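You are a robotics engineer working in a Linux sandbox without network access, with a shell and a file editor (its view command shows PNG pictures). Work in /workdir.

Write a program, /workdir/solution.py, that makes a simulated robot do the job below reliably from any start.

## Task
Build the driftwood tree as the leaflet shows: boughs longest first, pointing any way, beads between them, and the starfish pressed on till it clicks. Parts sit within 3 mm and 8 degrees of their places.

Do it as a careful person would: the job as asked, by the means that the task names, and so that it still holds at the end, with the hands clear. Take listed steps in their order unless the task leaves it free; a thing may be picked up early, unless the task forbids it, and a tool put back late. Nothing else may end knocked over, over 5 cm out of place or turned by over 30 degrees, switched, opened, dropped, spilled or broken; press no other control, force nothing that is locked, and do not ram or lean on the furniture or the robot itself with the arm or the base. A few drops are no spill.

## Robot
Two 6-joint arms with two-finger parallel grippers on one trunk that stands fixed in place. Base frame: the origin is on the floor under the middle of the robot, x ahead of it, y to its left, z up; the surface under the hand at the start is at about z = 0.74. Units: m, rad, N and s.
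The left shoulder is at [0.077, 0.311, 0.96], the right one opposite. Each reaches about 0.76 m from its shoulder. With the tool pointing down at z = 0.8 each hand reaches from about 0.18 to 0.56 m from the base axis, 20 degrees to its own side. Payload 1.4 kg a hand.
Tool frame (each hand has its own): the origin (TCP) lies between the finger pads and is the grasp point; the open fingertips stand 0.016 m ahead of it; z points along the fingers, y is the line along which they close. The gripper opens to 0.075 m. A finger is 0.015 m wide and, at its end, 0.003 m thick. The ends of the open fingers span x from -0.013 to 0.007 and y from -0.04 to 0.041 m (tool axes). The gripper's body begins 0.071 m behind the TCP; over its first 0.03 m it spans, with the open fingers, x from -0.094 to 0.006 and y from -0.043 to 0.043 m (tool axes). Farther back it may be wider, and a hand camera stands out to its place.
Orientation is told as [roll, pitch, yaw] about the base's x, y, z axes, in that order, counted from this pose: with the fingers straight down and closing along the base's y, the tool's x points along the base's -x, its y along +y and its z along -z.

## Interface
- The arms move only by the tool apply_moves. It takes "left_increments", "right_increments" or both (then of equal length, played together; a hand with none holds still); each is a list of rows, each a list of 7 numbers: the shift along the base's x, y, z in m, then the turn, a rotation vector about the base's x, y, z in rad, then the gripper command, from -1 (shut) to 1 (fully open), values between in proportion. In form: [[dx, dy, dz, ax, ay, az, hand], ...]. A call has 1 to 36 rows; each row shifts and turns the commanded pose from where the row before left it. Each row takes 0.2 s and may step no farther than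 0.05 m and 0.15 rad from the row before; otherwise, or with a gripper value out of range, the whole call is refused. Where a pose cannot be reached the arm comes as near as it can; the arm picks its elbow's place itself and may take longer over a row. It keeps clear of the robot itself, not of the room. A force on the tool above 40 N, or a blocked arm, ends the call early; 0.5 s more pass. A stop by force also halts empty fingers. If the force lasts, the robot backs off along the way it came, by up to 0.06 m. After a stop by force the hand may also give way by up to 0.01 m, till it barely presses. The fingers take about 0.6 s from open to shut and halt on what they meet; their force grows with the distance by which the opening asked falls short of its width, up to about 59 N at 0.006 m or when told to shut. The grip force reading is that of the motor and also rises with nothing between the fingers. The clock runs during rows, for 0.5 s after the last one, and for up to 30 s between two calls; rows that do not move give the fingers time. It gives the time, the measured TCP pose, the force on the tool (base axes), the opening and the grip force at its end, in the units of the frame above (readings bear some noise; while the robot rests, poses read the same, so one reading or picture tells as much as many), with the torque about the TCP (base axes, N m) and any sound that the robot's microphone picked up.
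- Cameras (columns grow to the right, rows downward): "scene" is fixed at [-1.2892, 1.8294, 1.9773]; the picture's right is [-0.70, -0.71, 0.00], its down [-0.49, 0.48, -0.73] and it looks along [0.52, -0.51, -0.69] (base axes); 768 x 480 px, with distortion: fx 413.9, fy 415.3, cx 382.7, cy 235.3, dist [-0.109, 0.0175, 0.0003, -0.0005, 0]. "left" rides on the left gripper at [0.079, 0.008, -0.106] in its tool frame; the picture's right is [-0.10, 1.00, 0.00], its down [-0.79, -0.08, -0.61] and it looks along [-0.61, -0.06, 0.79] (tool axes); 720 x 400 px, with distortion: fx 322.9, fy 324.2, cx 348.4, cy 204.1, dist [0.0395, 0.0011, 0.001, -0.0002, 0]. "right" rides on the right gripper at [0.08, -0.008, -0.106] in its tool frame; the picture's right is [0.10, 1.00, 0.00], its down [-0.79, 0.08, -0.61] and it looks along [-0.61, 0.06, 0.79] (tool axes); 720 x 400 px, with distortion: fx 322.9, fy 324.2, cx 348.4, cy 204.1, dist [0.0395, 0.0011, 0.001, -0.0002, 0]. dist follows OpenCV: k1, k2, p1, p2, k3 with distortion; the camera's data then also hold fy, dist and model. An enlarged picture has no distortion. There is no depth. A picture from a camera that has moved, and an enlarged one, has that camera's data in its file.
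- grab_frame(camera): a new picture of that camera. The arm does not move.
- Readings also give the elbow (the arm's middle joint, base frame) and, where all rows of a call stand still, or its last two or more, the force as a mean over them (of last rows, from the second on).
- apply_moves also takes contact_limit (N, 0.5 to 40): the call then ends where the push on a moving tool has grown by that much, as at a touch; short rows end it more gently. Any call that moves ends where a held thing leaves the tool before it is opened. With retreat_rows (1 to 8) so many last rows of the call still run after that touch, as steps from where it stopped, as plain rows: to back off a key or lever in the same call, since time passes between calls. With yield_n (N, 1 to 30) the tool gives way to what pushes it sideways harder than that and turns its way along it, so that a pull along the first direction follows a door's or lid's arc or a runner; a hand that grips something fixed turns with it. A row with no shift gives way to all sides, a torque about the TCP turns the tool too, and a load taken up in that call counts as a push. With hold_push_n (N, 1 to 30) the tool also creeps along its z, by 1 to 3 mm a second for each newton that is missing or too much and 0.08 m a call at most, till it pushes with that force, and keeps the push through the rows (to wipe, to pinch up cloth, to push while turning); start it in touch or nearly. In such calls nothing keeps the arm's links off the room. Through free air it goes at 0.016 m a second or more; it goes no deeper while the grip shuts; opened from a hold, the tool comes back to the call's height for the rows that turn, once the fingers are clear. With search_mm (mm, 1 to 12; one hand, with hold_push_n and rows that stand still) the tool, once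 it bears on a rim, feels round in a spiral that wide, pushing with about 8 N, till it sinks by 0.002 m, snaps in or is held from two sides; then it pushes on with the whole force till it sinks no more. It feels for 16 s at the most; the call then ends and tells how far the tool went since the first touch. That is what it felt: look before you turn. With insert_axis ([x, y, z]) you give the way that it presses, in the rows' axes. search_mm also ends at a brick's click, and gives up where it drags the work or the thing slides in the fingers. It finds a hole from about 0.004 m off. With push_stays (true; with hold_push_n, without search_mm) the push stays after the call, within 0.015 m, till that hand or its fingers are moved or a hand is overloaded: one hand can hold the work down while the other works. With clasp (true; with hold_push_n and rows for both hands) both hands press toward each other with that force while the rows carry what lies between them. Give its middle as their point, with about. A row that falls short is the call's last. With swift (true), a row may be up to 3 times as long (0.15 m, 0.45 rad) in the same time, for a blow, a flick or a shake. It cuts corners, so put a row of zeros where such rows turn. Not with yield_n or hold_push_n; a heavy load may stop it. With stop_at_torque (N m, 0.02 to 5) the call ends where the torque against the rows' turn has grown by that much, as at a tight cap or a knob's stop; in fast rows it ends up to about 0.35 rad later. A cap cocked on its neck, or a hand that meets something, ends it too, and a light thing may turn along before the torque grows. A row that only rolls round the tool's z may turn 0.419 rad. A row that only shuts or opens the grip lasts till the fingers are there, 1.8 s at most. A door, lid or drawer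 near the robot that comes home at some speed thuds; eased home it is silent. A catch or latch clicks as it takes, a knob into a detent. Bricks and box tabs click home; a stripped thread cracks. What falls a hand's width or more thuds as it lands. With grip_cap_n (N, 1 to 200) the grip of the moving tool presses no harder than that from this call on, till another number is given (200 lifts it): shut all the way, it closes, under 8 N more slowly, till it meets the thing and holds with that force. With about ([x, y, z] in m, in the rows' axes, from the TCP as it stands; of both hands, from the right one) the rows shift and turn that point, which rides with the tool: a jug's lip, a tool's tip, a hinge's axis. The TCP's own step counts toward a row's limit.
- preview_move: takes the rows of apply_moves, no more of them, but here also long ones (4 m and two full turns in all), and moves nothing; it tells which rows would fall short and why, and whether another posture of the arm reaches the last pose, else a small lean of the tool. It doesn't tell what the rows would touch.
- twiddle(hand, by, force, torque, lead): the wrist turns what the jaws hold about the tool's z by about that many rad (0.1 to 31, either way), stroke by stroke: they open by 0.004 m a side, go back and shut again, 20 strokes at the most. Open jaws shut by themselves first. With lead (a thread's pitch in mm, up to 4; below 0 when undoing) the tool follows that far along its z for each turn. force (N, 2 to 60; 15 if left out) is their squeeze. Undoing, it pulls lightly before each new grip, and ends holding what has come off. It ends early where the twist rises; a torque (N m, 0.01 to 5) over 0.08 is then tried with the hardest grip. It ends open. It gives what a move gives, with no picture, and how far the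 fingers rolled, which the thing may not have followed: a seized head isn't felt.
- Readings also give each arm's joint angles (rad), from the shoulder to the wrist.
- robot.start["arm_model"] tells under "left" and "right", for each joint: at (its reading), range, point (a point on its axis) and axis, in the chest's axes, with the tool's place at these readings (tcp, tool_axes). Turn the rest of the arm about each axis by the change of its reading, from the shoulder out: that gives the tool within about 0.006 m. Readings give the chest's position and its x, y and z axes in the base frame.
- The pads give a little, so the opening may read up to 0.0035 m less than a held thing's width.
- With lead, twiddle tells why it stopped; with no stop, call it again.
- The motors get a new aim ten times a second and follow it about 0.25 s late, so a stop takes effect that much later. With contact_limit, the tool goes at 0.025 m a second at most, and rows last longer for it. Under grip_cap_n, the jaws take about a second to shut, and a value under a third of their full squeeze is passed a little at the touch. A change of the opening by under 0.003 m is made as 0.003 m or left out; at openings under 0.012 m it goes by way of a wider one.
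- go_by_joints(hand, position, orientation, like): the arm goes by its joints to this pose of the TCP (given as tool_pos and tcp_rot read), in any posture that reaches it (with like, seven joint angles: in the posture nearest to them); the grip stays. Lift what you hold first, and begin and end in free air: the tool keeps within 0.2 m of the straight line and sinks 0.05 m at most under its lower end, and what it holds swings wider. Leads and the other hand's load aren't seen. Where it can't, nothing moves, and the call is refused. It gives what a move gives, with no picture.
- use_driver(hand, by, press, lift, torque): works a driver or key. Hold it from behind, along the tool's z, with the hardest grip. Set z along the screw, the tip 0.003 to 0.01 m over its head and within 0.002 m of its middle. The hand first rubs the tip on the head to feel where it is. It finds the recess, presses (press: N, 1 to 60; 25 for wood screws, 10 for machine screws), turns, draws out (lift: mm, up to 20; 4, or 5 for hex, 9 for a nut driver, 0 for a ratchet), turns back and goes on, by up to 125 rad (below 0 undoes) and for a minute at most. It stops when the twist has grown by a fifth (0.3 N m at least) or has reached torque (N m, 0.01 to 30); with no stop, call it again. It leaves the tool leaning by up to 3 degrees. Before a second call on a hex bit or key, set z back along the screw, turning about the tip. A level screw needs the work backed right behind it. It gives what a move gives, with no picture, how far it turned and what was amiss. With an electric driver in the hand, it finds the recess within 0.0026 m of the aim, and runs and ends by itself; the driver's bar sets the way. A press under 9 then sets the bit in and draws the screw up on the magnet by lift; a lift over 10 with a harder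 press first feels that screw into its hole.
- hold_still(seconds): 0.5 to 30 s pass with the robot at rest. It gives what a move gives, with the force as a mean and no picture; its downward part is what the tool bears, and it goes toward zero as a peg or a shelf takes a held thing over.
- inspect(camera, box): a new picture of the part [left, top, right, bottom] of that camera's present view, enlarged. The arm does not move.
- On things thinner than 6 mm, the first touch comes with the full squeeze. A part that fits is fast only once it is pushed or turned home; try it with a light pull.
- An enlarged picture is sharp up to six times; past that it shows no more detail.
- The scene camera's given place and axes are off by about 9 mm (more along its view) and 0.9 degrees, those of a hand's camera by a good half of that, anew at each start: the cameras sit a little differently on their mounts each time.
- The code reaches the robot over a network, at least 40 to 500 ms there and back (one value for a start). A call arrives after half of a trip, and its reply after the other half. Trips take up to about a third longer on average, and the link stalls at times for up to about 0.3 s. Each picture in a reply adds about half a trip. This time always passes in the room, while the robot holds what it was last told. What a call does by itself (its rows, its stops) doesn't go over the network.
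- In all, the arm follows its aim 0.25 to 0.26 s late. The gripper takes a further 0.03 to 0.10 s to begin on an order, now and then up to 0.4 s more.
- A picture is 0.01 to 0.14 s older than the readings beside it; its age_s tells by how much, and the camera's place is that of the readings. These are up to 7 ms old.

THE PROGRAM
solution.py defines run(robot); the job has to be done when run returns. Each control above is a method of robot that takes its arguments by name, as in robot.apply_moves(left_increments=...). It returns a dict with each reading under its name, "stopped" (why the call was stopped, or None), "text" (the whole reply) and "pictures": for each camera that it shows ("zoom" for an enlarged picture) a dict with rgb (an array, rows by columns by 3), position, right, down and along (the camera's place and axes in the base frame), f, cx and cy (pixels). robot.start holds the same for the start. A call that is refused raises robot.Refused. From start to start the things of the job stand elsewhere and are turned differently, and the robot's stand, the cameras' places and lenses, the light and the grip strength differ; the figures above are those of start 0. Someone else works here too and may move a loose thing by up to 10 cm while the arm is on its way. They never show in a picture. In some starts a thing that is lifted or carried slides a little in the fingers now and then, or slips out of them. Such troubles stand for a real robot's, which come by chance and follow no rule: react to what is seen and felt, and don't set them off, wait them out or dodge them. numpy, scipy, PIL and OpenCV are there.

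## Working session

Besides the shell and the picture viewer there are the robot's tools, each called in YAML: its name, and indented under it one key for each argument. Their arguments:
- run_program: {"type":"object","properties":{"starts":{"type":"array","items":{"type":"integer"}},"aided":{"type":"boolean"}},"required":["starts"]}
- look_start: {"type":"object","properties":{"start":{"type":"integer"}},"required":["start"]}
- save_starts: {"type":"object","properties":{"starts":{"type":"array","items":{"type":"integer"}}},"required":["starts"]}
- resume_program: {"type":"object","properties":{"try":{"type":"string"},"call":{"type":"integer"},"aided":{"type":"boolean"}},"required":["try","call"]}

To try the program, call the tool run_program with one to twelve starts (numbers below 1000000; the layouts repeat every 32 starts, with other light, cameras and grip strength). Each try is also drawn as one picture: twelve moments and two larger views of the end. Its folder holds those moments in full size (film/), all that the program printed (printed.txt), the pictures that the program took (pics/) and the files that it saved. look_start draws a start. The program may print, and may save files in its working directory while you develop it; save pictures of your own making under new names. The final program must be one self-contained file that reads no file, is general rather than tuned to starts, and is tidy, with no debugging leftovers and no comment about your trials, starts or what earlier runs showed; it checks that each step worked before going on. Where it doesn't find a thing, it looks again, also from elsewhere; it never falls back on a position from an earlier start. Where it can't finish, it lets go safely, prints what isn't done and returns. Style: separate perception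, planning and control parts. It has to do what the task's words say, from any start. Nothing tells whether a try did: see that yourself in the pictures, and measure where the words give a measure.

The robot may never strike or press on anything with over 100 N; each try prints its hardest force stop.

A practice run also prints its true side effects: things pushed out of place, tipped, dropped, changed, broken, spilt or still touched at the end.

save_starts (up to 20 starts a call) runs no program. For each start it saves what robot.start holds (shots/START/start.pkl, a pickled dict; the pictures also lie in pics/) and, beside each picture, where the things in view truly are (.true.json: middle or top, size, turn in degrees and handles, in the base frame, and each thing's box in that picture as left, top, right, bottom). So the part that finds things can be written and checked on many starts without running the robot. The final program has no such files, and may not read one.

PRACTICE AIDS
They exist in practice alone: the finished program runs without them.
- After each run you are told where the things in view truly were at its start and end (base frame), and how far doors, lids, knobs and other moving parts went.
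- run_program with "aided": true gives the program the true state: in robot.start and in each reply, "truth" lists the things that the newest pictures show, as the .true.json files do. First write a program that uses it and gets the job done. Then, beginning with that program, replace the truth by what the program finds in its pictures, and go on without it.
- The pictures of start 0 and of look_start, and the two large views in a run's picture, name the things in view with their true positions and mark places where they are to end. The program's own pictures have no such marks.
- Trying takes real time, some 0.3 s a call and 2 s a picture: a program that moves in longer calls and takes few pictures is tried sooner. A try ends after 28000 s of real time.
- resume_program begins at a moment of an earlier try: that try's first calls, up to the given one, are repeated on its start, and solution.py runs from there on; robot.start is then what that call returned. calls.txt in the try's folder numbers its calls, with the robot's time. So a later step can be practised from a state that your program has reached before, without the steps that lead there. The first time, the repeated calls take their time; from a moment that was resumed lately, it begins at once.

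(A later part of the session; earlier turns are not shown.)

```bash
cd /workdir && cat src/e_plan.py
```

```text
# ======================================================================================
# Planning: what is in the way, and ways round it
# ======================================================================================

def gaps(balls, blocks):
    """For each block, its smallest gap to these balls (x, y, z, radius)."""
    blocks = np.asarray(blocks)
    start, span = blocks[:, :2], blocks[:, 2:4] - blocks[:, :2]
    offsets = balls[:, None, :2] - start
    share = np.clip((offsets * span).sum(2) / np.maximum((span * span).sum(1), 1e-9), 0, 1)
    sideways = np.linalg.norm(offsets - share[..., None] * span, axis=2) - blocks[:, 4]
    upright = np.maximum(blocks[:, 5] - balls[:, 2:3], balls[:, 2:3] - blocks[:, 6])
    outside = np.hypot(np.maximum(sideways, 0), np.maximum(upright, 0))
    return np.min(outside + np.minimum(np.maximum(sideways, upright), 0) - balls[:, 3:], 0)


def clearance(balls, blocks):
    return gaps(balls, blocks).min()


@functools.lru_cache(maxsize=None)
def finger_balls(opening):
    """Balls that fill the two fingers, in the tool's frame."""
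    rows = []
    for depth in (0.002, 0.006, 0.012, 0.02, 0.03, 0.043, 0.058, 0.075):
        radius, z = 0.0015 + 0.16 * depth, FINGERTIP[2] - depth
        for y in (opening / 2 + radius, -opening / 2 - radius):
            rows.append(row_of_balls([0.006 - radius, y, z], [-0.005 - 0.8 * depth + radius, y, z], radius, 0.002 + 1.5 * radius))
    return np.vstack(rows)


BODY_BALLS = np.vstack([row_of_balls([x, -0.05, -0.087], [x, 0.05, -0.087], 0.016, 0.014) for x in (-0.079, -0.056, -0.032, -0.009)]
                       + [row_of_balls([-0.09, -0.04, -0.075], [-0.09, 0.04, -0.075], 0.004, 0.007),
                          row_of_balls([-0.044, 0, -0.12], [-0.044, 0, -0.17], 0.042, 0.03),
                          row_of_balls([0.0, 0, -0.135], [0.06, 0, -0.135], 0.02, 0.02)])


class Shape:
    """An arm with its hand and what that holds, as balls."""

    def __init__(self, arm, opening=FULL_OPENING, load=()):
        self.arm = arm
        self.fingers = finger_balls(round(opening, 3))
        self.body = np.vstack([BODY_BALLS, [*(arm.mount @ np.array([0, 0, -0.01])), 0.024]])
        self.whole = np.vstack([self.fingers, self.body, *load])

    def at(self, pose, balls=None):
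        balls = self.whole if balls is None else balls
        placed = np.column_stack([pose @ balls[:, :3], balls[:, 3]])
        joints = self.arm.joints_at(pose)
        if joints is None or balls is self.fingers:
            return placed
        elbow, wrist, motor = self.arm.chain(joints)[1][2:5]
        outward = unit(motor - pose @ self.arm.wrist_in_tool)
        return np.vstack([placed, row_of_balls(elbow, wrist, 0.04, 0.04), row_of_balls(motor, motor + 0.028 * outward, 0.036, 0.03)])

    def clears_trunk(self, pose):
        """The robot judges that by its readings."""
        return clearance(self.at(self.arm.reading_at(pose), self.body), TRUNK) > 0.006

    def blocks(self, pose, margin=0.0):
        coarse = np.vstack([self.whole[self.whole[:, 3] > 0.008], self.fingers[:8]])
        return [block(ball, ball, ball[3] + margin, ball[2] - ball[3] - margin, ball[2] + ball[3] + margin)
                for ball in self.at(pose, coarse)]


def joint_way(arm, start, goal, step=0.02):
    """Poses from `start` to `goal` along a straight line in joint angles, which keeps within their limits."""
    first, last = arm.joints_at(start), arm.joints_at(goal)
    if first is None or last is None:
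        return start.way_to(goal, step, 0.1)
    coarse = [arm.chain(joints)[0] for joints in np.linspace(first, last, 6)]
    pace = max(max(np.linalg.norm(b.p - a.p), np.linalg.norm(turn_between(a.R, b.R)) / 3) for a, b in zip(coarse, coarse[1:]))
    return [arm.chain(joints)[0] for joints in np.linspace(first, last, int(5 * pace / step) + 2)[1:-1]] + [goal]


def rest_pose(side):
    sense = 1 if side == "left" else -1
    return Pose(np.array([0.27, sense * 0.38, 1.03]), tool_axes(sense * 5 * DEG, 18 * DEG))


def detours(arm, pose):
    """Poses that an arm might pass on its way from or to this one."""
    back = unit((arm.shoulder - pose.p) * [1, 1, 0])
    shifts = [(0.05, 0, 0), (0.02, 0.07, 0), (0.12, 0.02, 0), (0.08, 0.12, 0), (max(1.06 - pose.p[2], 0.03), 0.1, 0)]
    shifts += [(rise, retreat, aside) for rise, retreat in ((0.03, 0), (0.12, 0), (0.2, 0.05), (0.03, 0.16)) for aside in (0.07, -0.07)]
    places = [pose.p + UP * rise + back * retreat + np.cross(UP, back) * aside for rise, retreat, aside in shifts]
    return ([Pose(place, pose.R) for place in places]
            + [Pose(place, tool_axes(bearing(place - arm.shoulder), 50 * DEG)) for place in places[2:]])


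def plan_route(shape, start, goal, blocks, trail, margin=0.02):
    """Legs that lead from `start` to `goal` clear of the blocks, if need be by poses of its trail; None if there are none."""
    arm = shape.arm
    margins = np.minimum(np.min([gaps(shape.at(pose), blocks) for pose in (start, goal)], 0) - 0.004, margin)

    def is_clear(pose):
        return np.all(gaps(shape.at(pose), blocks) > margins)

    @functools.cache
    def leg(first, last):
        way = joint_way(arm, stops[first], stops[last])
        return way if all(map(is_clear, way[::3] + way)) else None

    stops = [start, goal]
    if leg(0, 1):
        return [leg(0, 1)]
    stops += [pose for pose in (rest_pose(arm.side), *trail, *detours(arm, start), *detours(arm, goal))
              if arm.slack(pose) > 2 * DEG and is_clear(pose)]
    lengths = np.array([[np.linalg.norm(a.p - b.p) + 0.05 * np.linalg.norm(a.R - b.R) + 0.05 for b in stops] for a in stops])
    for _ in range(400):
        before, route = csgraph.dijkstra(lengths, indices=0, return_predecessors=True)[1], [1]
        while route[0] > 0:
            route.insert(0, before[route[0]])
        if route[0] < 0:
            break
        barred = next((pair for pair in zip(route, route[1:]) if not leg(*pair)), None)
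        if barred is None:
            return [leg(*pair) for pair in zip(route, route[1:])]
        lengths[barred] = lengths[barred[::-1]] = np.inf
    return None


def watch_posts(arm, tip, blocks):
    """Poses within reach and clear of the blocks whose camera sees the rod's tip from below, from one side to the other."""
    shape, posts = Shape(arm), []
    for heading in bearing(tip - arm.shoulder) + np.arange(-7, 8) * 10 * DEG:
        poses = (arm.aimed(tip, heading, -elevation * DEG, distance, below * DEG)
                 for elevation, distance, below in ((22, 0.24, 16), (22, 0.28, 0), (22, 0.33, 0), (19, 0.3, -12)))
        posts += itertools.islice((pose for pose in poses if arm.slack(pose) > 4 * DEG and clearance(shape.at(pose), blocks) > 0.025), 1)
    return posts


def viewpoint(arm, target, heading, elevation, distance, blocks):
    """A pose within reach and clear of the blocks whose camera sees `target` as nearly as may be this way."""
    shape = Shape(arm)
    changes = itertools.product((0, -1, 1, -2, 2, -3, 3, -4, 4), (0, -1, 1, -2, 2, -3, -4, -5), (0, 1, 2, 3, 4))
    for swing, rise, back in sorted(changes, key=lambda change: np.linalg.norm(change)):
        steepness = abs(elevation) + rise * 6 * DEG
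        pose = arm.aimed(target, heading + swing * 9 * DEG, np.copysign(steepness, elevation), distance + back * 0.03)
        if (steepness > 15 * DEG and arm.slack(pose) > 4 * DEG and clearance(shape.at(pose), blocks) > 0.025
                and shape.clears_trunk(pose) and clearance(row_of_balls(pose @ arm.mount.p, target, 0.035, 0.01), TRUNK) > 0):
            return pose
    return None
```

```bash
cd /workdir && cat src/f_moves.py
```

```text
# ======================================================================================
# Planning: grasps, and ways down the rod
# ======================================================================================

APPROACH = 0.06  # how far above its grasp a hand takes its last look
FLOOR_GAP = 0.0018
HOVER = 0.011  # the gap between a part and the rod's tip while they are lined up
ENTRY = 0.018  # how far a part goes down from the tip to be safely on the rod
STAR_SEAT = 0.015  # how deep the rod goes into the socket before it is pressed
STAR_SLOPE = 14 * DEG  # the steepest line along which the fingers close on the starfish, for the lower one must clear the table
STRADDLE = 0.026  # the opening with which the fingers pass on both sides of the starfish's top arm


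@dataclass
class Plan:
    part: Part
    arm: Arm
    grasp: Pose  # the tool's pose in the part's frame
    goal: Pose  # the part's pose on the rod or, if it has to be laid down first, on the table
    on_rod: bool


def approach_opening(part):
    return 0.062 if part.is_lying_star else 0.044


def star_grasp(part, pitch, sense=1):
    """The fingers close on the ends of the two lower arms. With sense 1 the socket is on the camera's side."""
    axes = turn([0, pitch * sense, 0]) @ np.array([[0, 0, -1], [0, -sense, 0], [-sense, 0, 0.0]])
    slope = np.arcsin(part.pose.R[2] @ axes[:, 1])
    axes = axes @ turn([slope - np.clip(slope, -STAR_SLOPE, STAR_SLOPE), 0, 0])
    grasp = Pose.placing(np.array([-0.002, 0, FINGERTIP[2] - 0.009]), STAR_GRIP, axes)
    tips = (part.pose @ grasp) @ np.array([[x, y, FINGERTIP[2]] for x in (-0.006, 0.006) for y in (-0.028, 0.028)])
    return grasp.shifted(-axes[:, 2] * max(part.floor + FLOOR_GAP / 3 - tips[:, 2].min(), 0))


def star_arm_grasp(part, spin, pitch):
    """The fingers come from the end of the starfish's top arm, or of the one that is `spin` from it, and close on it."""
    place = part.pose @ (turn([spin, 0, 0]) @ UP * 0.0245)
    place[2] = part.floor + FLOOR_GAP / 2 + FINGERTIP[0] * np.sin(pitch)
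    return part.pose.inverse() @ Pose.placing(FINGERTIP * [0, 0, 1], place, tool_axes(bearing(part.pose.p - place), pitch))


def edge_grasp(part, heading, offset, pitch, roll=0.0):
    """The fingertips stand on both sides of a bead, a bough or a standing socket, `offset` short of its hole."""
    height = FLOOR_GAP + abs(np.sin(roll)) * (approach_opening(part) - 0.008) / 2
    return Pose.placing(FINGERTIP, -level(heading) * offset + UP * (height - part.height), tool_axes(heading, pitch, roll))


def square_grasps(part, arm):
    """The tool's poses in the part's frame with which it can be put on the rod, each with a cost."""
    if part.is_lying_star:
        return [(abs(pitch + 4) / 15, star_grasp(part, pitch * DEG)) for pitch in (0, -8, -16, 8, 16, 24)]
    rise = UP * 0.003 * part.is_standing_star
    if part.is_standing_star:  # the fingers pass before and behind its arms
        ways = [(abs(swing) / 10, (heading + swing) * DEG, 0.002) for heading in (90, -90) for swing in (0, 10, -10)]
    elif part.kind == "bough":
        ways = [(offset / 0.025, heading, offset) for heading in (0, np.pi)
                for offset in (0.004, 0.02, 0.032, 0.043, 0.054, 0.064) if offset < part.length / 2 - 0.017]
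    else:
        ahead = bearing(part.pose.p - arm.shoulder) - bearing(part.pose.R[:, 0])
        ways = [(abs(swing) / 30, ahead + swing * DEG, 0.001) for swing in range(-75, 76, 15)]
    return [(cost + abs(pitch - 37) / 8, edge_grasp(part, heading, offset, pitch * DEG).shifted(rise))
            for cost, heading, offset in ways for pitch in (37, 41, 32, 26, 18, 8)]


def firm_grasps(part, arm):
    """Those, and the starfish taken at a slant or the other way round, which only serves to lay it down elsewhere."""
    ways = [(pitch, -1) for pitch in (0, -12, 12, -24, 24)] + [(36, 1), (48, 1)] if part.is_lying_star else []
    return square_grasps(part, arm) + [(3 + abs(pitch) / 15, star_grasp(part, pitch * DEG, sense)) for pitch, sense in ways]


def all_grasps(part, arm):
    """Those, and makeshift ones for parts that cannot be taken in any other way."""
    more = []
    if part.is_lying_star:
        more = [star_arm_grasp(part, spin * DEG, pitch * DEG) for pitch in (20, 0, 37) for spin in (72, -72, 0)]
    elif part.kind == "bough":
        offsets = np.clip([0, 1, -1] * np.array(part.length / 2 - 0.012), -0.03, 0.064)
        more = [edge_grasp(part, heading, offset, pitch * DEG, roll * DEG)
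                for offset in offsets for pitch in (32, 18, 0) for heading in (0, np.pi) for roll in (0, 12, -12)]
    return firm_grasps(part, arm) + [(8 + rank / 100, grasp) for rank, grasp in enumerate(more)]


def is_free(shape, pose, blocks, margin=0.006):
    return (shape.arm.slack(pose) > 3 * DEG and clearance(shape.at(pose, shape.body), blocks) > margin
            and clearance(shape.at(pose, shape.fingers), blocks) > -0.0005 and shape.clears_trunk(pose))


def facing(tool):
    """The heading along which a hand looks."""
    return bearing(np.cross(tool.R[:, 1], UP))


def before_grasp(tool):
    return tool.shifted(UP * APPROACH - level(facing(tool)) * 0.015)


def can_reach(arm, part, pose, grasp, blocks):
    """Whether the hand can come down on this grasp of a part that lies at `pose`, and has not failed there twice."""
    shape, tool = Shape(arm, approach_opening(part) + 0.002), pose @ grasp
    failures = sum(by is arm and tool.is_near(failed, 0.012, 12 * DEG) for by, failed in part.failures)
    return failures < 2 and all(is_free(shape, each, blocks) for each in (tool, before_grasp(tool), tool.shifted(UP * 0.025)))


def free_fall(arm, part, grasp, goal, bench, blocks):
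    """How far above its seat a part has to be let go, because the gripper's body comes down on the rod."""
    shape = Shape(arm, 2 * BEAD_RADIUS + 0.012)
    start = bench.tip[2] + 2 * HOVER + part.height - goal.p[2]
    lowest = np.inf
    for rise in np.linspace(start, 0, int(start / 0.006) + 2):
        if not is_free(shape, (goal @ grasp).shifted(UP * rise), blocks, 0.008):
            break
        lowest = rise
    return lowest


def righted(arm, axes, held, mouth, bench):
    """Tool axes near these with which a part that is `held` so goes on the rod as upright as the arm can manage."""
    lean = np.cross(axes @ held.R[:, 2], UP)
    for share in (1.0, 0.7, 0.4) if np.linalg.norm(lean) > 2.5 * DEG else ():
        tool = Pose.placing(mouth, bench.tip, turn(lean * share) @ axes)
        if all(is_free(Shape(arm, 0.04), tool.shifted(UP * rise), bench.blocks(), 0.004) for rise in (HOVER, -ENTRY)):
            return tool.R
    return axes


def grasp_options(arms, part, bench, grasps):
    """The arms and grasps that might take a part, the easiest first."""
    options = []
    for arm in arms:
        stretch = sum(np.linalg.norm((place - arm.shoulder)[:2]) for place in (part.pose.p, bench.tip))
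        if np.linalg.norm((part.pose.p - arm.shoulder)[:2]) < 0.76:
            options += [(stretch / 0.1 + cost, arm, grasp) for cost, grasp in grasps(part, arm)]
    return [option[1:] for option in sorted(options, key=lambda option: option[0])]


def takers(arms, part, bench, blocks, grasps=all_grasps):
    return ((arm, grasp) for arm, grasp in grasp_options(arms, part, bench, grasps) if can_reach(arm, part, part.pose, grasp, blocks))


def seats(arm, part, grasp, bench):
    """The part's poses on the rod, the easiest first."""
    height = bench.tip[2] - STAR_SEAT if part.kind == "star" else bench.seat + 0.003
    ahead = bearing(bench.tip - arm.shoulder) - facing(grasp)
    return [Pose(bench.rod(height + part.height), turn(UP * (ahead + swing * DEG))) for swing in (0, -12, 12, -24, 24, -36, 36)]


def can_watch(arms, arm, tool, bench):
    """Whether the other hand can look from enough sides at what this one holds over the rod."""
    blocks = bench.blocks(rod_margin=0.02) + Shape(arm, 0.03).blocks(tool, 0.05)
    return len(watch_posts(arms[1 - arms.index(arm)], bench.tip, blocks)) >= 6


def plan_mounting(arms, part, bench, blocks):
    """A plan by which one hand takes the part as it lies and leaves it on the rod."""
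    fall = max(bench.tip[2] - 0.08 - bench.seat, 0) if part.kind in BEAD_COLOURS else 0.0
    leans = (0.0, 4 * DEG) if part.is_lying_star else (0.0,)  # the starfish may have to be righted
    for arm, grasp in takers(arms, part, bench, blocks, square_grasps):
        for goal in seats(arm, part, grasp, bench):
            hover = Pose(bench.tip + UP * (HOVER + part.height), goal.R) @ grasp
            is_clear = all(free_fall(arm, part, grasp, Pose(goal.p, goal.R @ turn([0, lean, 0])), bench, blocks) <= fall for lean in leans)
            if is_clear and can_watch(arms, arm, hover, bench):
                return Plan(part, arm, grasp, goal, True)
    return None


def strays(part):
    """The part as it might lie if it is not quite where it is thought to be."""
    roll = 5 * DEG if part.kind == "star" else 0.0
    return [replace(part, pose=Pose(part.pose.p + [0.005 * sense, 0, 0],
                                    turn(UP * 8 * DEG * sense) @ part.pose.R @ turn(UP * roll * sense)))
            for sense in (1, -1)]


def resting_places(part, bench, blocks):
    """The part as it would lie at free places, new to it, on the bare table before the stand or where a bough has lain.
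    Those that may be close to the edge of a board come last."""
    turns = [0.0] if part.kind in BEAD_COLOURS else np.array([0, -1, 1, -2, 2, -3, 3, -4, 4, -5, 5, 6]) * 30 * DEG
    spots = [(np.array([bench.tip[0] - back, bench.tip[1] + aside, TABLE_Z]), heading, True)
             for heading in turns for back in (0.155, 0.19) for aside in (-0.07, -0.14, 0.0, 0.07, -0.21, 0.14)]
    spots += [(place, heading + flip, False) for place, heading in bench.vacated for flip in (0, np.pi) if part.kind != "star"]
    raised = [each + [0, 0, 0, 0, 0, 0, 0.03 * (each[6] > TABLE_Z)] for each in blocks]
    roomy, tight = [], []
    for place, heading, bare in spots:
        pose = (lying_star(place + UP * 0.008, heading, 14 * DEG) if part.is_lying_star
                else Pose(place + UP * part.height, turn(UP * heading)))
        laid = Part(part.kind, pose, place[2], part.length)
        balls = laid.balls()
        balls = np.column_stack([(pose @ balls[:, :3])[:, :2], np.full(len(balls), BOARD_Z + 0.03), balls[:, 3]])
        fingers = [pose @ (STAR_GRIP + [0, y, 0]) for y in (-0.036, 0.036) if part.is_lying_star]
        back, aside = (bench.tip - np.vstack([balls[:, :3], *fingers]))[:, :2].T
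        room = np.maximum(back - 0.125, 0.08 - abs(aside)).min() if bare else np.inf
        on_table = room > 0 and (back.max() < 0.235 or not bare)
        is_new = not any(pose.is_near(rest, 0.025, 25 * DEG) for rest in part.rests)
        if on_table and is_new and clearance(balls, raised) > 0.018:
            (roomy if room > 0.018 else tight).append(laid)
    return roomy + tight


def plan_relay(arms, part, bench, blocks, planned=(), grasps=all_grasps):
    """A plan by which a hand lays the part down so that it can then be taken to the rod, also past the `planned` blocks."""
    places = resting_places(part, bench, blocks)

    @functools.cache
    def serves(laid):
        return all(plan_mounting(arms, stray, bench, blocks + list(planned)) for stray in strays(laid))

    for arm, grasp in itertools.islice(takers(arms, part, bench, blocks, grasps), 24):
        for laid in places:
            swing = bearing(laid.pose.R[:, 1]) - bearing(part.pose.R[:, 1])
            goal = Pose(np.append(laid.pose.p[:2], part.pose.p[2] - part.floor + laid.floor), turn(UP * swing) @ part.pose.R)
            if can_reach(arm, part, goal.shifted(UP * 0.002), grasp, blocks) and serves(laid):
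                return Plan(part, arm, grasp, goal, False)
    return None


def plan_star_rescue(arms, bench, plan):
    """A plan that takes the starfish aside if the given one, for a bough, would make it harder to take."""
    bough = replace(plan.part, pose=plan.goal).blocks()
    blocks = bench.blocks(without=bench.parts) + list(shrunk(bough, -0.005))
    stars = [part for part in bench.parts if part.kind == "star" and len(part.rests) < 3]
    for star, grasps in itertools.product(stars, (firm_grasps, all_grasps)):
        if all(any(takers(arms, stray, bench, blocks, grasps)) for stray in ([star] if star.rests else strays(star))):
            break
        rescue = plan_relay(arms, star, bench, bench.blocks([star]), shrunk(bough, -0.015), grasps)
        if rescue:
            return rescue
    return None


def plan_clearing(arms, part, bench):
    """A plan that takes aside another part, which keeps the hands from this one."""
    others = sorted((other for other in bench.parts if other is not part), key=lambda other: np.linalg.norm(other.pose.p - part.pose.p))
    for count, other in enumerate(others[:4], 1):
        if any(takers(arms, part, bench, bench.blocks([part, *others[:count]]))):
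            return plan_relay(arms, other, bench, bench.blocks([other]))
    return None


def plan_next(arms, bench):
    """What to do next so as to get the next part on the rod; None if there is no way."""
    wanted = bench.wanted()
    for planner, part in itertools.product((plan_mounting, plan_relay), wanted):
        plan = planner(arms, part, bench, bench.blocks([part]))
        if plan:
            return plan.on_rod and part.kind == "bough" and plan_star_rescue(arms, bench, plan) or plan
    return next(filter(None, (plan_clearing(arms, part, bench) for part in wanted)), None)


def plan_press(arms, star, blocks):
    """An arm, and the pose of its tool in which the fingers lie on the shoulders of the starfish on the rod."""
    for arm in sorted(arms, key=lambda arm: abs(wrap(bearing(star.pose.R[:, 0]) - bearing(star.pose.p - arm.shoulder), np.pi))):
        ahead = bearing(star.pose.p - arm.shoulder)
        heading = ahead + np.clip(wrap(bearing(star.pose.R[:, 0]) - ahead, np.pi), -36 * DEG, 36 * DEG)
        tool = Pose.placing(np.array([FINGERTIP[0], 0, -0.015]), star.pose.p + UP * STAR_SHOULDER, tool_axes(heading, 90 * DEG))
        if all(is_free(Shape(arm, STRADDLE), pose, blocks) for pose in (tool, before_press(tool))):
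            return arm, tool
    raise Setback("no hand can reach the starfish to press it")


def before_press(tool):
    return tool.shifted(UP * 0.012 - tool.R[:, 2] * 0.07)
```

```bash
cd /workdir && cat src/g_control.py; cat src/d_bench.py
```

```text
# ======================================================================================
# Control
# ======================================================================================

GENTLE, BRISK = 0.002, 0.007  # by how much one row's step may differ from the step before
STILL = np.zeros(6)
FEELING = 3.0  # the force with which a hand feels for what it is to press
GOOD_GRIPS = {"bough": (0.018, 0.03), "two arms": (0.03, 0.052), "one arm": (0.006, 0.016), "bead or socket": (0.0203, 0.027)}  # openings


def eased(poses, pace):
    """Poses along the same way, one for each row, whose steps grow and shrink smoothly."""
    shifts = [b.p - a.p for a, b in zip(poses, poses[1:])]
    spins = [turn_between(a.R, b.R) for a, b in zip(poses, poses[1:])]
    ends = np.cumsum([0] + [max(np.linalg.norm(shift), 0.25 * np.linalg.norm(spin), 1e-6) for shift, spin in zip(shifts, spins)])
    count = int(np.pi * max(np.sqrt(ends[-1] / 2 / pace), ends[-1] / 0.07)) + 1
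    stations = np.interp(ends[-1] * (1 - np.cos(np.arange(1, count + 1) * np.pi / count)) / 2, ends, np.arange(len(ends)))
    pieces = np.minimum(stations.astype(int), len(shifts) - 1)
    return [Pose(poses[i].p + shifts[i] * share, turn(spins[i] * share) @ poses[i].R) for i, share in zip(pieces, stations - pieces)]


class Hand:
    """Moves one arm, works its fingers and takes its camera's pictures. Poses are true poses."""

    def __init__(self, robot, side):
        self.robot, self.side = robot, side
        self.arm = Arm(robot.start, side)
        self.other = None
        self.grip = 1.0
        self.part = None
        self.held = None  # the pose of that part in the tool's frame
        self.grasp = None  # the tool's pose in that part's frame when the fingers had just closed
        self.trail = collections.deque(maxlen=5)  # where its latest legs through free air began
        self._note(robot.start)

    def _note(self, reply):
        self.reply, self.reading = reply, read_pose(reply, self.side)
        self.joints = np.array(reply[self.side + "_joint angles"])[Arm.JOINTS]
        self.opening = reply[self.side + "_gripper_width"]
        self.force = np.array(reply[self.side + "_contact_force"])

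    @property
    def pose(self):
        return self.arm.true_pose(self.reading, self.joints)

    @property
    def shape(self):
        if self.part is None:
            return Shape(self.arm, self.opening)
        balls = self.part.balls()
        return Shape(self.arm, self.opening, [np.column_stack([self.held @ balls[:, :3], balls[:, 3]])])

    @property
    def mouth(self):
        """The lower end of the held part's hole, in the tool's frame."""
        return self.held @ (-UP * self.part.height)

    @property
    def holds_well(self):
        gripped = "bough" if self.part.kind == "bough" else "bead or socket"
        if self.part.is_lying_star:
            gripped = "one arm" if self.held.inverse().p[2] > 0 else "two arms"
        least, most = GOOD_GRIPS[gripped]
        return least < self.opening < most

    @property
    def emptied(self):
        """Whether the fingers have lost the part that they had."""
        return self.part is not None and self.opening < 0.004

    def _send(self, steps, **options):
        rows = [[*map(float, step), float(self.grip)] for step in steps]
        reply = self.robot.apply_moves(**{self.side + "_increments": rows}, **options)
        self._note(reply)
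        self.other._note(reply)
        for hand in (self, self.other):
            if hand.emptied:
                raise Setback(f"the {hand.part.kind} has slipped out of the {hand.side} hand")
        return not (reply["stopped"] or "out of reach" in reply["text"])

    def play(self, steps, **options):
        """Plays shifts and turns. Tells whether they ran to their end."""
        ran = all(self._send(steps[first:first + 36], **options) for first in range(0, len(steps), 36))
        if not ran and self.part and not self.holds_well:
            self._send([STILL] * 3)  # a stop halts the fingers too; if they are empty, they close now
        return ran

    def follow(self, *legs, pace=GENTLE, **options):
        """Goes through the poses of each leg, and comes softly to rest at its end."""
        start = self.pose
        here, steps = self.arm.reading_at(start), []
        for leg in legs:
            for pose in eased([start, *leg], pace):
                for there in here.way_to(self.arm.reading_at(pose), 0.048, 0.145):
                    steps.append(np.r_[there.p - here.p, turn_between(here.R, there.R)])
                    here = there
            start = leg[-1]
        return self.play(steps + [STILL] * (1 if pace <= GENTLE else 3), **options)

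    def move(self, goal, **options):
        return self.follow([goal], **options)

    def arrive(self, goal, tolerance, tries=4, leeway=0.0, **options):
        """Moves to `goal`, and takes up what the soft joints have left of the way. It may be stopped within `leeway` of it."""
        for _ in range(tries):
            near = abs(goal.p - self.pose.p) < tolerance
            if near.all() and np.linalg.norm(turn_between(self.pose.R, goal.R)) < 1.2 * DEG:
                return
            if not self.move(goal.shifted(UP * (self.pose.p - goal.p) * near), **options):
                if np.linalg.norm(goal.p - self.pose.p) < leeway:
                    return
                raise Setback(f"the {self.side} hand was stopped on its way")

    def withdraw(self):
        """Draws the fingers back along their length, less far where the arm cannot fold any more."""
        poses = [self.pose.shifted(-self.pose.R[:, 2] * back) for back in (0.05, 0.04, 0.03, 0.02)]
        self.move(next((pose for pose in poses if self.arm.slack(pose) > 0), poses[-1]))

    def wiggle(self, goal):
        """Keeps the downward push, and goes twice round a small circle over `goal` to free what sticks."""
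        middle = goal.shifted(UP * (self.pose.p - goal.p))
        circle = [middle.shifted(0.0035 * level(facing(goal) + angle)) for angle in np.arange(4, 21) * 45 * DEG]
        return self.follow(circle + [middle], pace=GENTLE / 6)

    def _bear_down(self, anchor, pushes):
        """Goes through these downward pushes, one a row. The joints give way under them, so they are aimed past their places.
        What the tool has strayed sideways or turned from the reading `anchor` is taken up."""
        aims = [self.arm.chain(self.joints + self.arm.lag_under(self.joints, -UP * push))[0] for push in pushes]
        strayed = np.r_[(anchor.p - self.reading.p) * [1, 1, 0], turn_between(self.reading.R, anchor.R)]
        steps = [np.r_[b.p - a.p, turn_between(a.R, b.R)] + strayed / (len(aims) - 1) for a, b in zip(aims, aims[1:])]
        return self.play(steps + [STILL])

    def press(self, force):
        """Feels whether the tool rests on something. If so, presses down on that and lets up again.
        Tells whether it has been borne, and whether something clicked."""
        anchor = self.reading
        push = FEELING if self._bear_down(anchor, np.linspace(0, FEELING, 4)) else 0.0
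        if anchor.p[2] - self.reading.p[2] > 0.015:
            return False, False
        is_let_up = self._bear_down(anchor, np.r_[np.linspace(push, force, 10), force, np.linspace(force, 0, 10)])
        clicked = any(sound in self.reply["text"] for sound in ("click", "snap"))
        if not is_let_up and self.force[2] > FEELING:
            self._bear_down(anchor, np.linspace(self.force[2], 0, 10))
        return True, clicked

    def open(self, opening):
        self.part, self.grip = None, np.clip(2 * opening / FULL_OPENING - 1, -1, 1)
        self.play([STILL] * 2)

    def close_on(self, part, force):
        self.grip = -1.0
        self.play([STILL] * 2, grip_cap_n=force)
        held = self.pose.inverse() @ part.pose
        self.part, self.held = part, Pose(held.p * [1, 0, 1], held.R)  # the fingers have centred it
        self.grasp = self.held.inverse()

    def look(self, points=None):
        """A picture that takes in these points, or all that the camera sees."""
        low, high = np.zeros(2), self.arm.frame_size
        if points is not None:
            local = (self.pose @ self.arm.mount).local(points)
            pixels = local[:, :2] / np.maximum(local[:, 2:], 0.02) * self.arm.lens[0] + self.arm.lens[1:]
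            low = np.clip(pixels.min(0), 0, self.arm.frame_size - [120, 66])
            high = np.clip(pixels.max(0), low + [120, 66], self.arm.frame_size)
        reply = self.robot.inspect(camera=self.side, box=[int(edge) for edge in (*low, *high)])
        view = View(reply["pictures"]["zoom"], self.arm, self.joints, self.opening)
        self.reading = view.reading
        return view


class Crew:
    """Takes the two hands through free air, one at a time."""

    def __init__(self, robot, bench):
        self.bench = bench
        self.hands = left, right = [Hand(robot, side) for side in SIDES]
        left.other, right.other = right, left
        self.arms = [hand.arm for hand in self.hands]

    def hand_of(self, arm):
        return self.hands[self.arms.index(arm)]

    def nearest_first(self, place):
        """The hands that are free."""
        return sorted((hand for hand in self.hands if hand.part is None), key=lambda hand: np.linalg.norm(place - hand.arm.shoulder))

    def _travel(self, hand, goal):
        """Tells whether there was a free way."""
        blocks = hand.other.shape.blocks(hand.other.pose, 0.02)
        if clearance(hand.shape.at(goal), blocks) < 0.025:
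            return False
        legs = plan_route(hand.shape, hand.pose, goal, blocks + self.bench.blocks(rod_margin=0.02), hand.trail)
        if legs is None:
            return False
        hand.trail.extend([hand.pose] + [leg[-1] for leg in legs[:-1]])
        arrived = hand.follow(*legs, pace=BRISK / 2 if hand.part else BRISK)
        if hand.reply["stopped"]:
            raise Setback(f"the {hand.side} arm was stopped on its way")
        return arrived

    def reach(self, hand, goal):
        """Takes a hand to `goal` if there is a way. The other one makes room if it has to and is free."""
        return self._travel(hand, goal) or (hand.other.part is None and self._travel(hand.other, rest_pose(hand.other.side))
                                            and self._travel(hand, goal))

    def go(self, hand, goal):
        if not self.reach(hand, goal):
            raise Setback(f"the {hand.side} hand has no free way")

    def park(self, hand):
        if np.linalg.norm(hand.pose.p - rest_pose(hand.side).p) > 0.02:
            self.go(hand, rest_pose(hand.side))

    def look_at(self, hand, target, half, heading, elevation, distance):
        """A view of the box round `target`; None if the hand cannot get to a place for it."""
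        blocks = self.bench.blocks(rod_margin=0.02) + (hand.other.shape.blocks(hand.other.pose, 0.04) if hand.other.part else [])
        pose = viewpoint(hand.arm, target, heading, elevation, distance, blocks)
        if pose is None or not self.reach(hand, pose):
            return None
        return hand.look(corners(target, half))


# ======================================================================================
# Perception: what lies where
# ======================================================================================

def floor_under(star):
    """The height of what a starfish with this pose rests on; the higher one where it lies across a board's edge."""
    socket = star @ np.array([SOCKET_RADIUS * level(angle) + UP * (SOCKET_SHOULDER - 0.002) for angle in np.arange(12) * 30 * DEG])
    arms = star @ np.insert(star_outline(0)[0], 0, 0, 1)
    height = star.p[2] + SOCKET_MOUTH if is_upright(star) else max(socket[:, 2].min(), arms[:, 2].min() - STAR_THICKNESS / 2)
    return TABLE_Z if height < TABLE_Z + 0.0035 else BOARD_Z if height < BOARD_Z + 0.005 else height


@dataclass(eq=False)
class Part:
    """A loose part. For a bead or a bough, its frame has its origin at the top of the hole, and x along the bough."""
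    kind: str
    pose: Pose
    floor: float = BOARD_Z
    length: float = 0.03
    certain: bool = False  # whether it has been seen well enough to know what it lies on
    marks: list = field(default_factory=list)
    reaches: list = field(default_factory=list)
    votes: collections.Counter = field(default_factory=collections.Counter)  # for its kind
    rests: list = field(default_factory=list)  # the poses in which it has been laid down
    failures: list = field(default_factory=list)  # arms, and poses of their tools, with which it could not be moved

    @property
    def height(self):
        """From its origin down to where it bears on the part below it."""
        return -SOCKET_MOUTH if self.kind == "star" else height_of(self.kind)

    @property
    def is_standing_star(self):
        return self.kind == "star" and is_upright(self.pose)

    @property
    def is_lying_star(self):
        return self.kind == "star" and not is_upright(self.pose)

    def is_shown_by(self, mark):
        return self.kind != "star" and mark.miss(self.pose.p) < (0.018 if mark.kind == self.kind else 0.008)

    def add(self, mark):
        self.marks = self.marks[-11:] + [mark]
        self.votes.update([mark.kind] if mark.kind else [])
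        self.kind = self.votes.most_common(1)[0][0]
        self.locate()

    def find_floor(self):
        """Tells from where its marks cross what the part lies on, if they cross at a good angle."""
        slopes = np.array([ray[:2] / ray[2] for mark in self.marks for ray in [mark.view.rays(mark.pixel)]]).reshape(-1, 2)
        self.certain = any(mark.kind == self.kind for mark in self.marks) and np.linalg.norm(slopes[:, None] - slopes, axis=2).max() > 0.8
        if self.certain:
            self.floor = crossing(self.marks)[2] - self.height
            self.floor = TABLE_Z if self.floor < (TABLE_Z + BOARD_Z) / 2 else BOARD_Z if self.floor < BOARD_Z + 0.0045 else self.floor
            self.locate()

    def locate(self):
        """Sets the part where its marks meet the height of its top."""
        place = crossing(self.marks, self.floor + self.height)
        heading = bearing(self.pose.R[:, 0])
        if self.kind == "bough":
            heading += wrap(bough_heading([mark.view for mark in self.marks], place) - heading, np.pi)
        self.pose = Pose(place, turn(UP * heading))

    def refit(self, view):
        """Tells whether a close view shows the starfish where it was, and then refines its pose."""
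        seen, score = fit_for(self.pose, [view]).settle(self.pose)
        miss = np.linalg.norm(np.cross(unit(seen.p - view.camera.p), self.pose.p - view.camera.p))
        L('  refit %.2f miss %.1f' % (score, miss * 1e3))  # DEV
        if score < STAR_SHOWN or miss > 0.005:
            return False
        self.pose = self.pose.shifted(view.on_plane(view.project(seen @ STAR_GRIP), self.pose @ STAR_GRIP) - self.pose @ STAR_GRIP)
        return True

    def balls(self):
        if self.kind == "star":
            arms = [row_of_balls(np.zeros(3), 0.03 * np.array([0, np.sin(angle), np.cos(angle)]), 0.006, 0.01)
                    for angle in np.arange(5) * 72 * DEG]
            return np.vstack(arms + [[0, 0, (SOCKET_MOUTH + SOCKET_SHOULDER) / 2, 0.014]])
        half = self.length / 2 - 0.012 if self.kind == "bough" else 0.0
        return row_of_balls([-half, 0, -self.height / 2], [half, 0, -self.height / 2], 0.013, 0.015)

    def blocks(self):
        if self.kind == "star":
            return [block(place, place, ball[3], 0, place[2] + ball[3] - 0.002)
                    for ball in self.balls() for place in [self.pose @ ball[:3]]]
        half, radius = (self.length / 2 - 0.014, 0.016) if self.kind == "bough" else (0.0, BEAD_RADIUS)
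        return [block(self.pose @ [-half, 0, 0], self.pose @ [half, 0, 0], radius, self.pose.p[2] - self.height, self.pose.p[2])]


class Bench:
    """The stand, the parts on its rod, and the loose parts."""

    def __init__(self):
        self.tip = None  # of the rod
        self.tip_certain = False
        self.tree = []
        self.parts = []
        self.vacated = []  # where boughs have lain, and their headings

    def rod(self, height):
        return np.array([*self.tip[:2], height])

    def put_stand(self, place):
        self.tip = np.array([*place[:2], ROD_TOP])
        for part in self.tree:
            part.pose = Pose(self.rod(part.pose.p[2]), part.pose.R)

    @property
    def seat(self):
        """The height on which the next part comes to rest."""
        return STONE_Z + sum(part.height for part in self.tree)

    @property
    def bare_shaft(self):
        """How much of the rod under its cone can be counted on to show."""
        return np.clip(ROD_TOP - self.seat - 0.02, 0.004, 0.022)

    @property
    def next_kind(self):
        return ORDER[len(self.tree)]

    def blocks(self, without=(), rod_margin=0.0):
        leaflet = self.tip[0] + 0.3
        fixed = [*shrunk(TRUNK, 0.008),
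                 block(self.tip, self.tip, 2.0, 0, TABLE_Z - 0.003),
                 block(self.tip, self.tip, STONE_RADIUS, 0, STONE_Z),
                 block(self.tip, self.tip, ROD_RADIUS + rod_margin, 0, self.tip[2] + rod_margin),
                 block([leaflet, -1], [leaflet, 1], 0.1, 0, 0.79),
                 block([leaflet, -1], [leaflet, 1], 0.08, 0, 0.95)]
        return fixed + [each for part in self.parts + self.tree if part not in without for each in part.blocks()]

    def _misleading(self, mark):
        """Whether this mark lies on the stand or on the starfish."""
        places = [np.linspace(self.rod(STONE_Z - 0.005), self.rod(self.seat + 0.005), 40)]
        places += [part.pose @ part.balls()[:, :3] for part in self.parts if part.kind == "star"]
        return mark.miss(np.vstack(places)).min() < 0.012

    def note(self, view, marks):
        """Takes in what a view shows, and gives the parts that it shows."""
        shown = []
        for mark in sorted(marks, key=lambda mark: mark.kind is None):
            known = [part for part in self.parts if part not in shown and part.is_shown_by(mark)]
            part = min(known, key=lambda each: mark.miss(each.pose.p), default=None)
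            if part is None and mark.kind and not self._misleading(mark):
                part = Part(mark.kind, Pose(mark.place(), np.eye(3)))
                self.parts.append(part)
            if part is not None:
                part.add(mark)
                shown.append(part)
        for part in shown:
            if part.kind == "bough" and view.grain(part.pose.p) < 0.002:
                others = [place for other in self.parts if other is not part and (other.certain or other.kind in BEAD_COLOURS)
                          for place in other.pose @ other.balls()[:, :3]]
                part.reaches += bough_reaches(view, part.pose.p, bearing(part.pose.R[:, 0]), others)
        return shown

    @property
    def boughs(self):
        return [part for part in self.parts if part.kind == "bough"]

    @property
    def lengths_left(self):
        return np.array(BOUGH_LENGTHS[sum(part.kind == "bough" for part in self.tree):])

    def sort_boughs(self):
        """Gives each bough the length, of those that are still wanted, that suits its measured reaches."""
        boughs, lengths = [part for part in self.boughs if part.reaches], self.lengths_left
        misfits = np.array([(np.minimum(abs(2 * np.array(part.reaches)[:, None] - lengths), 0.018) - 0.012).sum(0)
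                            for part in boughs]).reshape(len(boughs), len(lengths))
        for part in boughs:
            part.length = 2 * np.median(part.reaches)
        pairs = {lengths[j]: boughs[i] for i, j in zip(*optimize.linear_sum_assignment(np.minimum(misfits, 0))) if misfits[i, j] < 0}
        for length, part in pairs.items():
            part.length = length
        return pairs

    def doubled_boughs(self):
        """A bough that has been moved may be known in both its places. Gives the spare ones, and those that are about as long."""
        pairs = self.sort_boughs()
        spare = [part.length for part in self.boughs if part not in pairs.values() and len(self.boughs) > len(self.lengths_left)]
        return [part for part in self.boughs if any(abs(part.length - length) < 0.012 for length in spare)]

    def infer_odd_boughs(self):
        """Boughs that lie too close to others to be measured well must have the lengths that are left over."""
        pairs = self.sort_boughs()
        odd = [part for part in self.boughs if part.certain and part not in pairs.values()]
        lengths = [length for length in self.lengths_left if length not in pairs]
        for part, length in zip(sorted(odd, key=lambda part: -part.length), lengths) if len(odd) == len(lengths) else ():
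            part.reaches = [length / 2] * 10

    def wanted(self):
        """The loose parts that will do as the next one."""
        if self.next_kind == "bough":
            return [part for length, part in self.sort_boughs().items() if length == BOUGH_LENGTHS[len(self.tree) // 2]]
        return [part for part in self.parts if part.kind == self.next_kind]
```

```bash
cd /workdir && sed -n 470,532p runs/067_start164/calls.txt | tr '\n' ';' | cut -c1-3000; echo; ls runs/067_start164/pics | grep png | tr '\n' ' ' | cut -c1-3000; ls runs/067_start164/film; cat runs/067_start164/printed.txt | head -5; cat dev/mont.py; cat dev/log.py | head -80
```

```text
470 1323.3 s apply_moves;471 1324.5 s apply_moves;472 1327.7 s apply_moves;473 1331.4 s apply_moves;474 1331.5 s inspect;475 1332.6 s apply_moves;476 1339.5 s apply_moves;477 1339.7 s inspect;478 1343.0 s apply_moves;479 1343.1 s inspect;480 1346.0 s apply_moves;481 1348.4 s apply_moves;482 1349.6 s apply_moves;483 1350.9 s apply_moves;484 1352.1 s apply_moves;485 1355.5 s apply_moves;486 1363.0 s apply_moves;487 1365.3 s apply_moves;488 1371.9 s apply_moves;489 1371.9 s inspect;490 1380.3 s apply_moves;491 1380.3 s inspect;492 1384.1 s apply_moves;493 1390.2 s apply_moves;494 1392.8 s apply_moves;495 1394.0 s apply_moves;496 1397.2 s apply_moves;497 1400.8 s apply_moves;498 1400.8 s inspect;499 1402.3 s apply_moves;500 1407.1 s apply_moves;501 1412.3 s apply_moves;502 1412.4 s inspect;503 1414.9 s apply_moves;504 1415.0 s inspect;505 1417.8 s apply_moves;506 1419.2 s apply_moves;507 1421.6 s apply_moves;508 1423.0 s apply_moves;509 1424.2 s apply_moves;510 1426.4 s apply_moves;511 1429.8 s apply_moves;512 1434.9 s apply_moves;513 1439.9 s apply_moves;514 1441.3 s apply_moves;515 1444.5 s apply_moves;516 1447.9 s apply_moves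;517 1448.0 s inspect;518 1453.5 s apply_moves;519 1458.2 s apply_moves;520 1458.2 s inspect;521 1461.6 s apply_moves;522 1461.6 s inspect;523 1467.0 s apply_moves;524 1467.1 s inspect;525 1476.8 s apply_moves;526 1482.7 s apply_moves;527 1482.8 s inspect;528 1486.0 s apply_moves;529 1486.1 s inspect;530 1490.1 s apply_moves;531 1490.2 s inspect;532 1497.7 s apply_moves;

000_left.png 000_right.png 000_scene.png 002_zoom.png 005_zoom.png 007_zoom.png 010_zoom.png 012_zoom.png 015_zoom.png 017_zoom.png 020_zoom.png 022_zoom.png 025_zoom.png 027_zoom.png 030_zoom.png 032_zoom.png 035_zoom.png 037_zoom.png 040_zoom.png 043_zoom.png 045_zoom.png 048_zoom.png 050_zoom.png 053_zoom.png 057_zoom.png 060_zoom.png 062_zoom.png 065_zoom.png 067_zoom.png 070_zoom.png 073_zoom.png 075_zoom.png 078_zoom.png 080_zoom.png 083_zoom.png 088_zoom.png 090_zoom.png 092_zoom.png 096_zoom.png 098_zoom.png 112_zoom.png 115_zoom.png 118_zoom.png 120_zoom.png 123_zoom.png 126_zoom.png 139_zoom.png 142_zoom.png 144_zoom.png 157_zoom.png 159_zoom.png 169_zoom.png 172_zoom.png 174_zoom.png 187_zoom.png 189_zoom.png 202_zoom.png 205_zoom.png 207_zoom.png 218_zoom.png 220_zoom.png 229_zoom.png 233_zoom.png 235_zoom.png 244_zoom.png 246_zoom.png 248_zoom.png 250_zoom.png 261_zoom.png 264_zoom.png 266_zoom.png 280_zoom.png 282_zoom.png 292_zoom.png 295_zoom.png 297_zoom.png 310_zoom.png 312_zoom.png 314_zoom.png 316_zoom.png 326_zoom.png 329_zoom.png 331_zoom.png 343_zoom.png 345_zoom.png 348_zoom.png 350_zoom.png 359_zoom.png 362_zoom.png 364_zoom.png 375_zoom.png 377_zoom.png 380_zoom.png 382_zoom.png 392_zoom.png 397_zoom.png 399_zoom.png 409_zoom.png 412_zoom.png 420_zoom.png 423_zoom.png 425_zoom.png 436_zoom.png 438_zoom.png 440_zoom.png 442_zoom.png 450_zoom.png 453_zoom.png 456_zoom.png 467_zoom.png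 469_zoom.png 478_zoom.png 481_zoom.png 483_zoom.png 494_zoom.png 496_zoom.png 504_zoom.png 507_zoom.png 509_zoom.png 519_zoom.png 521_zoom.png 529_zoom.png 532_zoom.png 534_zoom.png 544_zoom.png 546_zoom.png 554_zoom.png 558_zoom.png 560_zoom.png 573_zoom.png 576_zoom.png 578_zoom.png 581_zoom.png 584_zoom.png 586_zoom.png 588_zoom.png 591_zoom.png 593_zoom.png 595_zoom.png 597_zoom.png 599_zoom.png 601_zoom.png 603_zoom.png 605_zoom.png 607_zoom.png 609_zoom.png 611_zoom.png 614_zoom.png 616_zoom.png 618_zoom.png 620_zoom.png 622_zoom.png 624_zoom.png 626_zoom.png 628_zoom.png 630_zoom.png 632_zoom.png 634_zoom.png 636_zoom.png 638_zoom.png 640_zoom.png 642_zoom.png 644_zoom.png 646_zoom.png 648_zoom.png 650_zoom.png 652_zoom.png 655_zoom.png 657_zoom.png 659_zoom.png 661_zoom.png 663_zoom.png 
00_0s.png
01_42s.png
02_107s.png
03_182s.png
04_269s.png
05_375s.png
06_592s.png
07_813s.png
08_1011s.png
09_1186s.png
10_1467s.png
11_1651s.png
With 15 parts on the rod: the right arm was stopped on its way.
With 15 parts on the rod: the star has slipped out of the right hand.
With 15 parts on the rod: the next star cannot be taken as it lies.
With 15 parts on the rod: the next star cannot be taken as it lies.
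With 15 parts on the rod: the next star cannot be taken as it lies.
import sys,cv2,numpy as np
def mont(ims,cols,out,scale=1.0):
    ims=[cv2.imread(i) if isinstance(i,str) else i for i in ims]
    h=max(i.shape[0] for i in ims); w=max(i.shape[1] for i in ims); rows=-(-len(ims)//cols)
    o=np.zeros((rows*h,cols*w,3),np.uint8)
    for k,i in enumerate(ims): o[k//cols*h:k//cols*h+i.shape[0],k%cols*w:k%cols*w+i.shape[1]]=i if i.ndim==3 else i[...,None]
    if scale!=1: o=cv2.resize(o,None,fx=scale,fy=scale,interpolation=cv2.INTER_AREA)
    cv2.imwrite(out,o)
if __name__=='__main__': mont(sys.argv[3:],int(sys.argv[1]),'/workdir/pics/a.png',float(sys.argv[2]))


# ---- development tail ----
import pickle, sys, time, traceback
np.set_printoptions(linewidth=220, suppress=True, precision=4)
_V = []; _LOG = open('log.txt', 'w'); _N = [0]; _T0 = time.process_time()
def L(*a): print('[%d]' % _N[0], *a, file=_LOG, flush=True)
def _who(k=2):
    f = sys._getframe(k); o = []
    while f and len(o) < 5:
        if f.f_code.co_name not in ('<listcomp>', '<genexpr>', '<lambda>'): o.append(f.f_code.co_name)
        f = f.f_back
    return o
class _Rec:
    def __init__(s, r): s.r = r; s.start = r.start; s.Refused = r.Refused; s.last = None
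    def __getattr__(s, n):
        def f(**kw):
            r = getattr(s.r, n)(**kw); _N[0] += 1; s.last = r
            if n == 'apply_moves':
                k = 'left' if 'left_increments' in kw else 'right'; rows = np.array(kw[k + '_increments'])
                odd = [l[:170] for l in r['text'].split('\n') if not l.startswith(('stops so far', 'clock', 'left_', 'right_', 'chest', 'left joints', 'right joints', 'truth')) and l.strip()]
                L(' mv', k[0], len(rows), '/'.join(w for w in _who() if w not in ('play', 'follow', 'move'))[:40], 'd', (rows[:, :3].sum(0) * 1e3).round(1), 'p', r[k + '_tool_pos'], 'F', r[k + '_contact_force'], 'w', r[k + '_gripper_width'], r[k + '_gripper_force'], *odd)
            return r
        return f
_look = Hand.look
def _lk(self, points=None):
    v = _look(self, points); r = self.robot.last; v.n = len(_V)
    _V.append(dict(side=self.side, who=_who(), call=_N[0], pic={a: b for a, b in r['pictures']['zoom'].items() if a != 'rgb'}, joints=v.joints, opening=v.opening, errors=self.arm.errors.copy(), arm=self.arm, truth=r.get('truth'), points=points))
    L(' pic', v.n, self.side[0], '/'.join(_who()[:3]))
    return v
Hand.look = _lk
import types
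_m = types.ModuleType('sol'); sys.modules['sol'] = _m
for _k, _v in list(globals().items()):
    if isinstance(_v, type) and _v.__module__ == Pose.__module__ and _v is not Pose: _v.__module__ = 'sol'; setattr(_m, _k, _v)
Pose.__module__ = 'sol'; _m.Pose = Pose
class _P(pickle.Pickler):
    def persistent_id(s, o): return 'robot' if isinstance(o, _Rec) else None
def save(b):
    m = b.mishaps; b.mishaps = None
    with open('state_%d.pkl' % _N[0], 'wb') as f: _P(f).dump(b)
    b.mishaps = m
    L('saved', _N[0])
def load(robot, path):
    u = pickle.Unpickler(open(path, 'rb')); u.persistent_load = lambda k: robot
    _N[0] = int(path.rsplit('_', 1)[1][:-4]); b = u.load(); robot.last = robot.start
    b.mishaps = (Setback, robot.Refused, np.linalg.LinAlgError)
    for h in b.crew.hands: h._note(robot.start); h.trail=collections.deque(maxlen=5)
    return b
def inventory(b):
    L('tip', b.bench.tip)
    for p in b.bench.parts: L('  ', p.kind, p.pose.p, '%.0f' % (bearing(p.pose.R[:, 0]) / DEG), 'floor %.4f' % p.floor, len(p.marks), '%.3f' % p.length, (np.array(p.reaches) * 2e3).round())
_run = globals().get('run')
def run(robot):
    rec = _Rec(robot); extra = {}
    try: (globals().get('dev_run') or _run)(rec)
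    except Exception: L(traceback.format_exc()); print(traceback.format_exc()[-700:])
    st = dict(robot.start); st['pictures'] = {k: {a: (b if a != 'rgb' else np.zeros(b.shape[:2] + (0,))) for a, b in v.items()} for k, v in st.get('pictures', {}).items()}
    pickle.dump(dict(start=st, views=_V), open('log.pkl', 'wb')); L('cpu', time.process_time() - _T0)
def tr():
    T = _V[-1]['truth'] or []
    L('   truth', *[(t['name'].split()[-1], t['centre'], t['yaw'], t['tilt']) for t in T if t['centre'][2] > 0.765 and (t['centre'][2] >= max(u['centre'][2] for u in T if 'stand' not in u['name']) or 'stand' in t['name'] and t['tilt'])])
```

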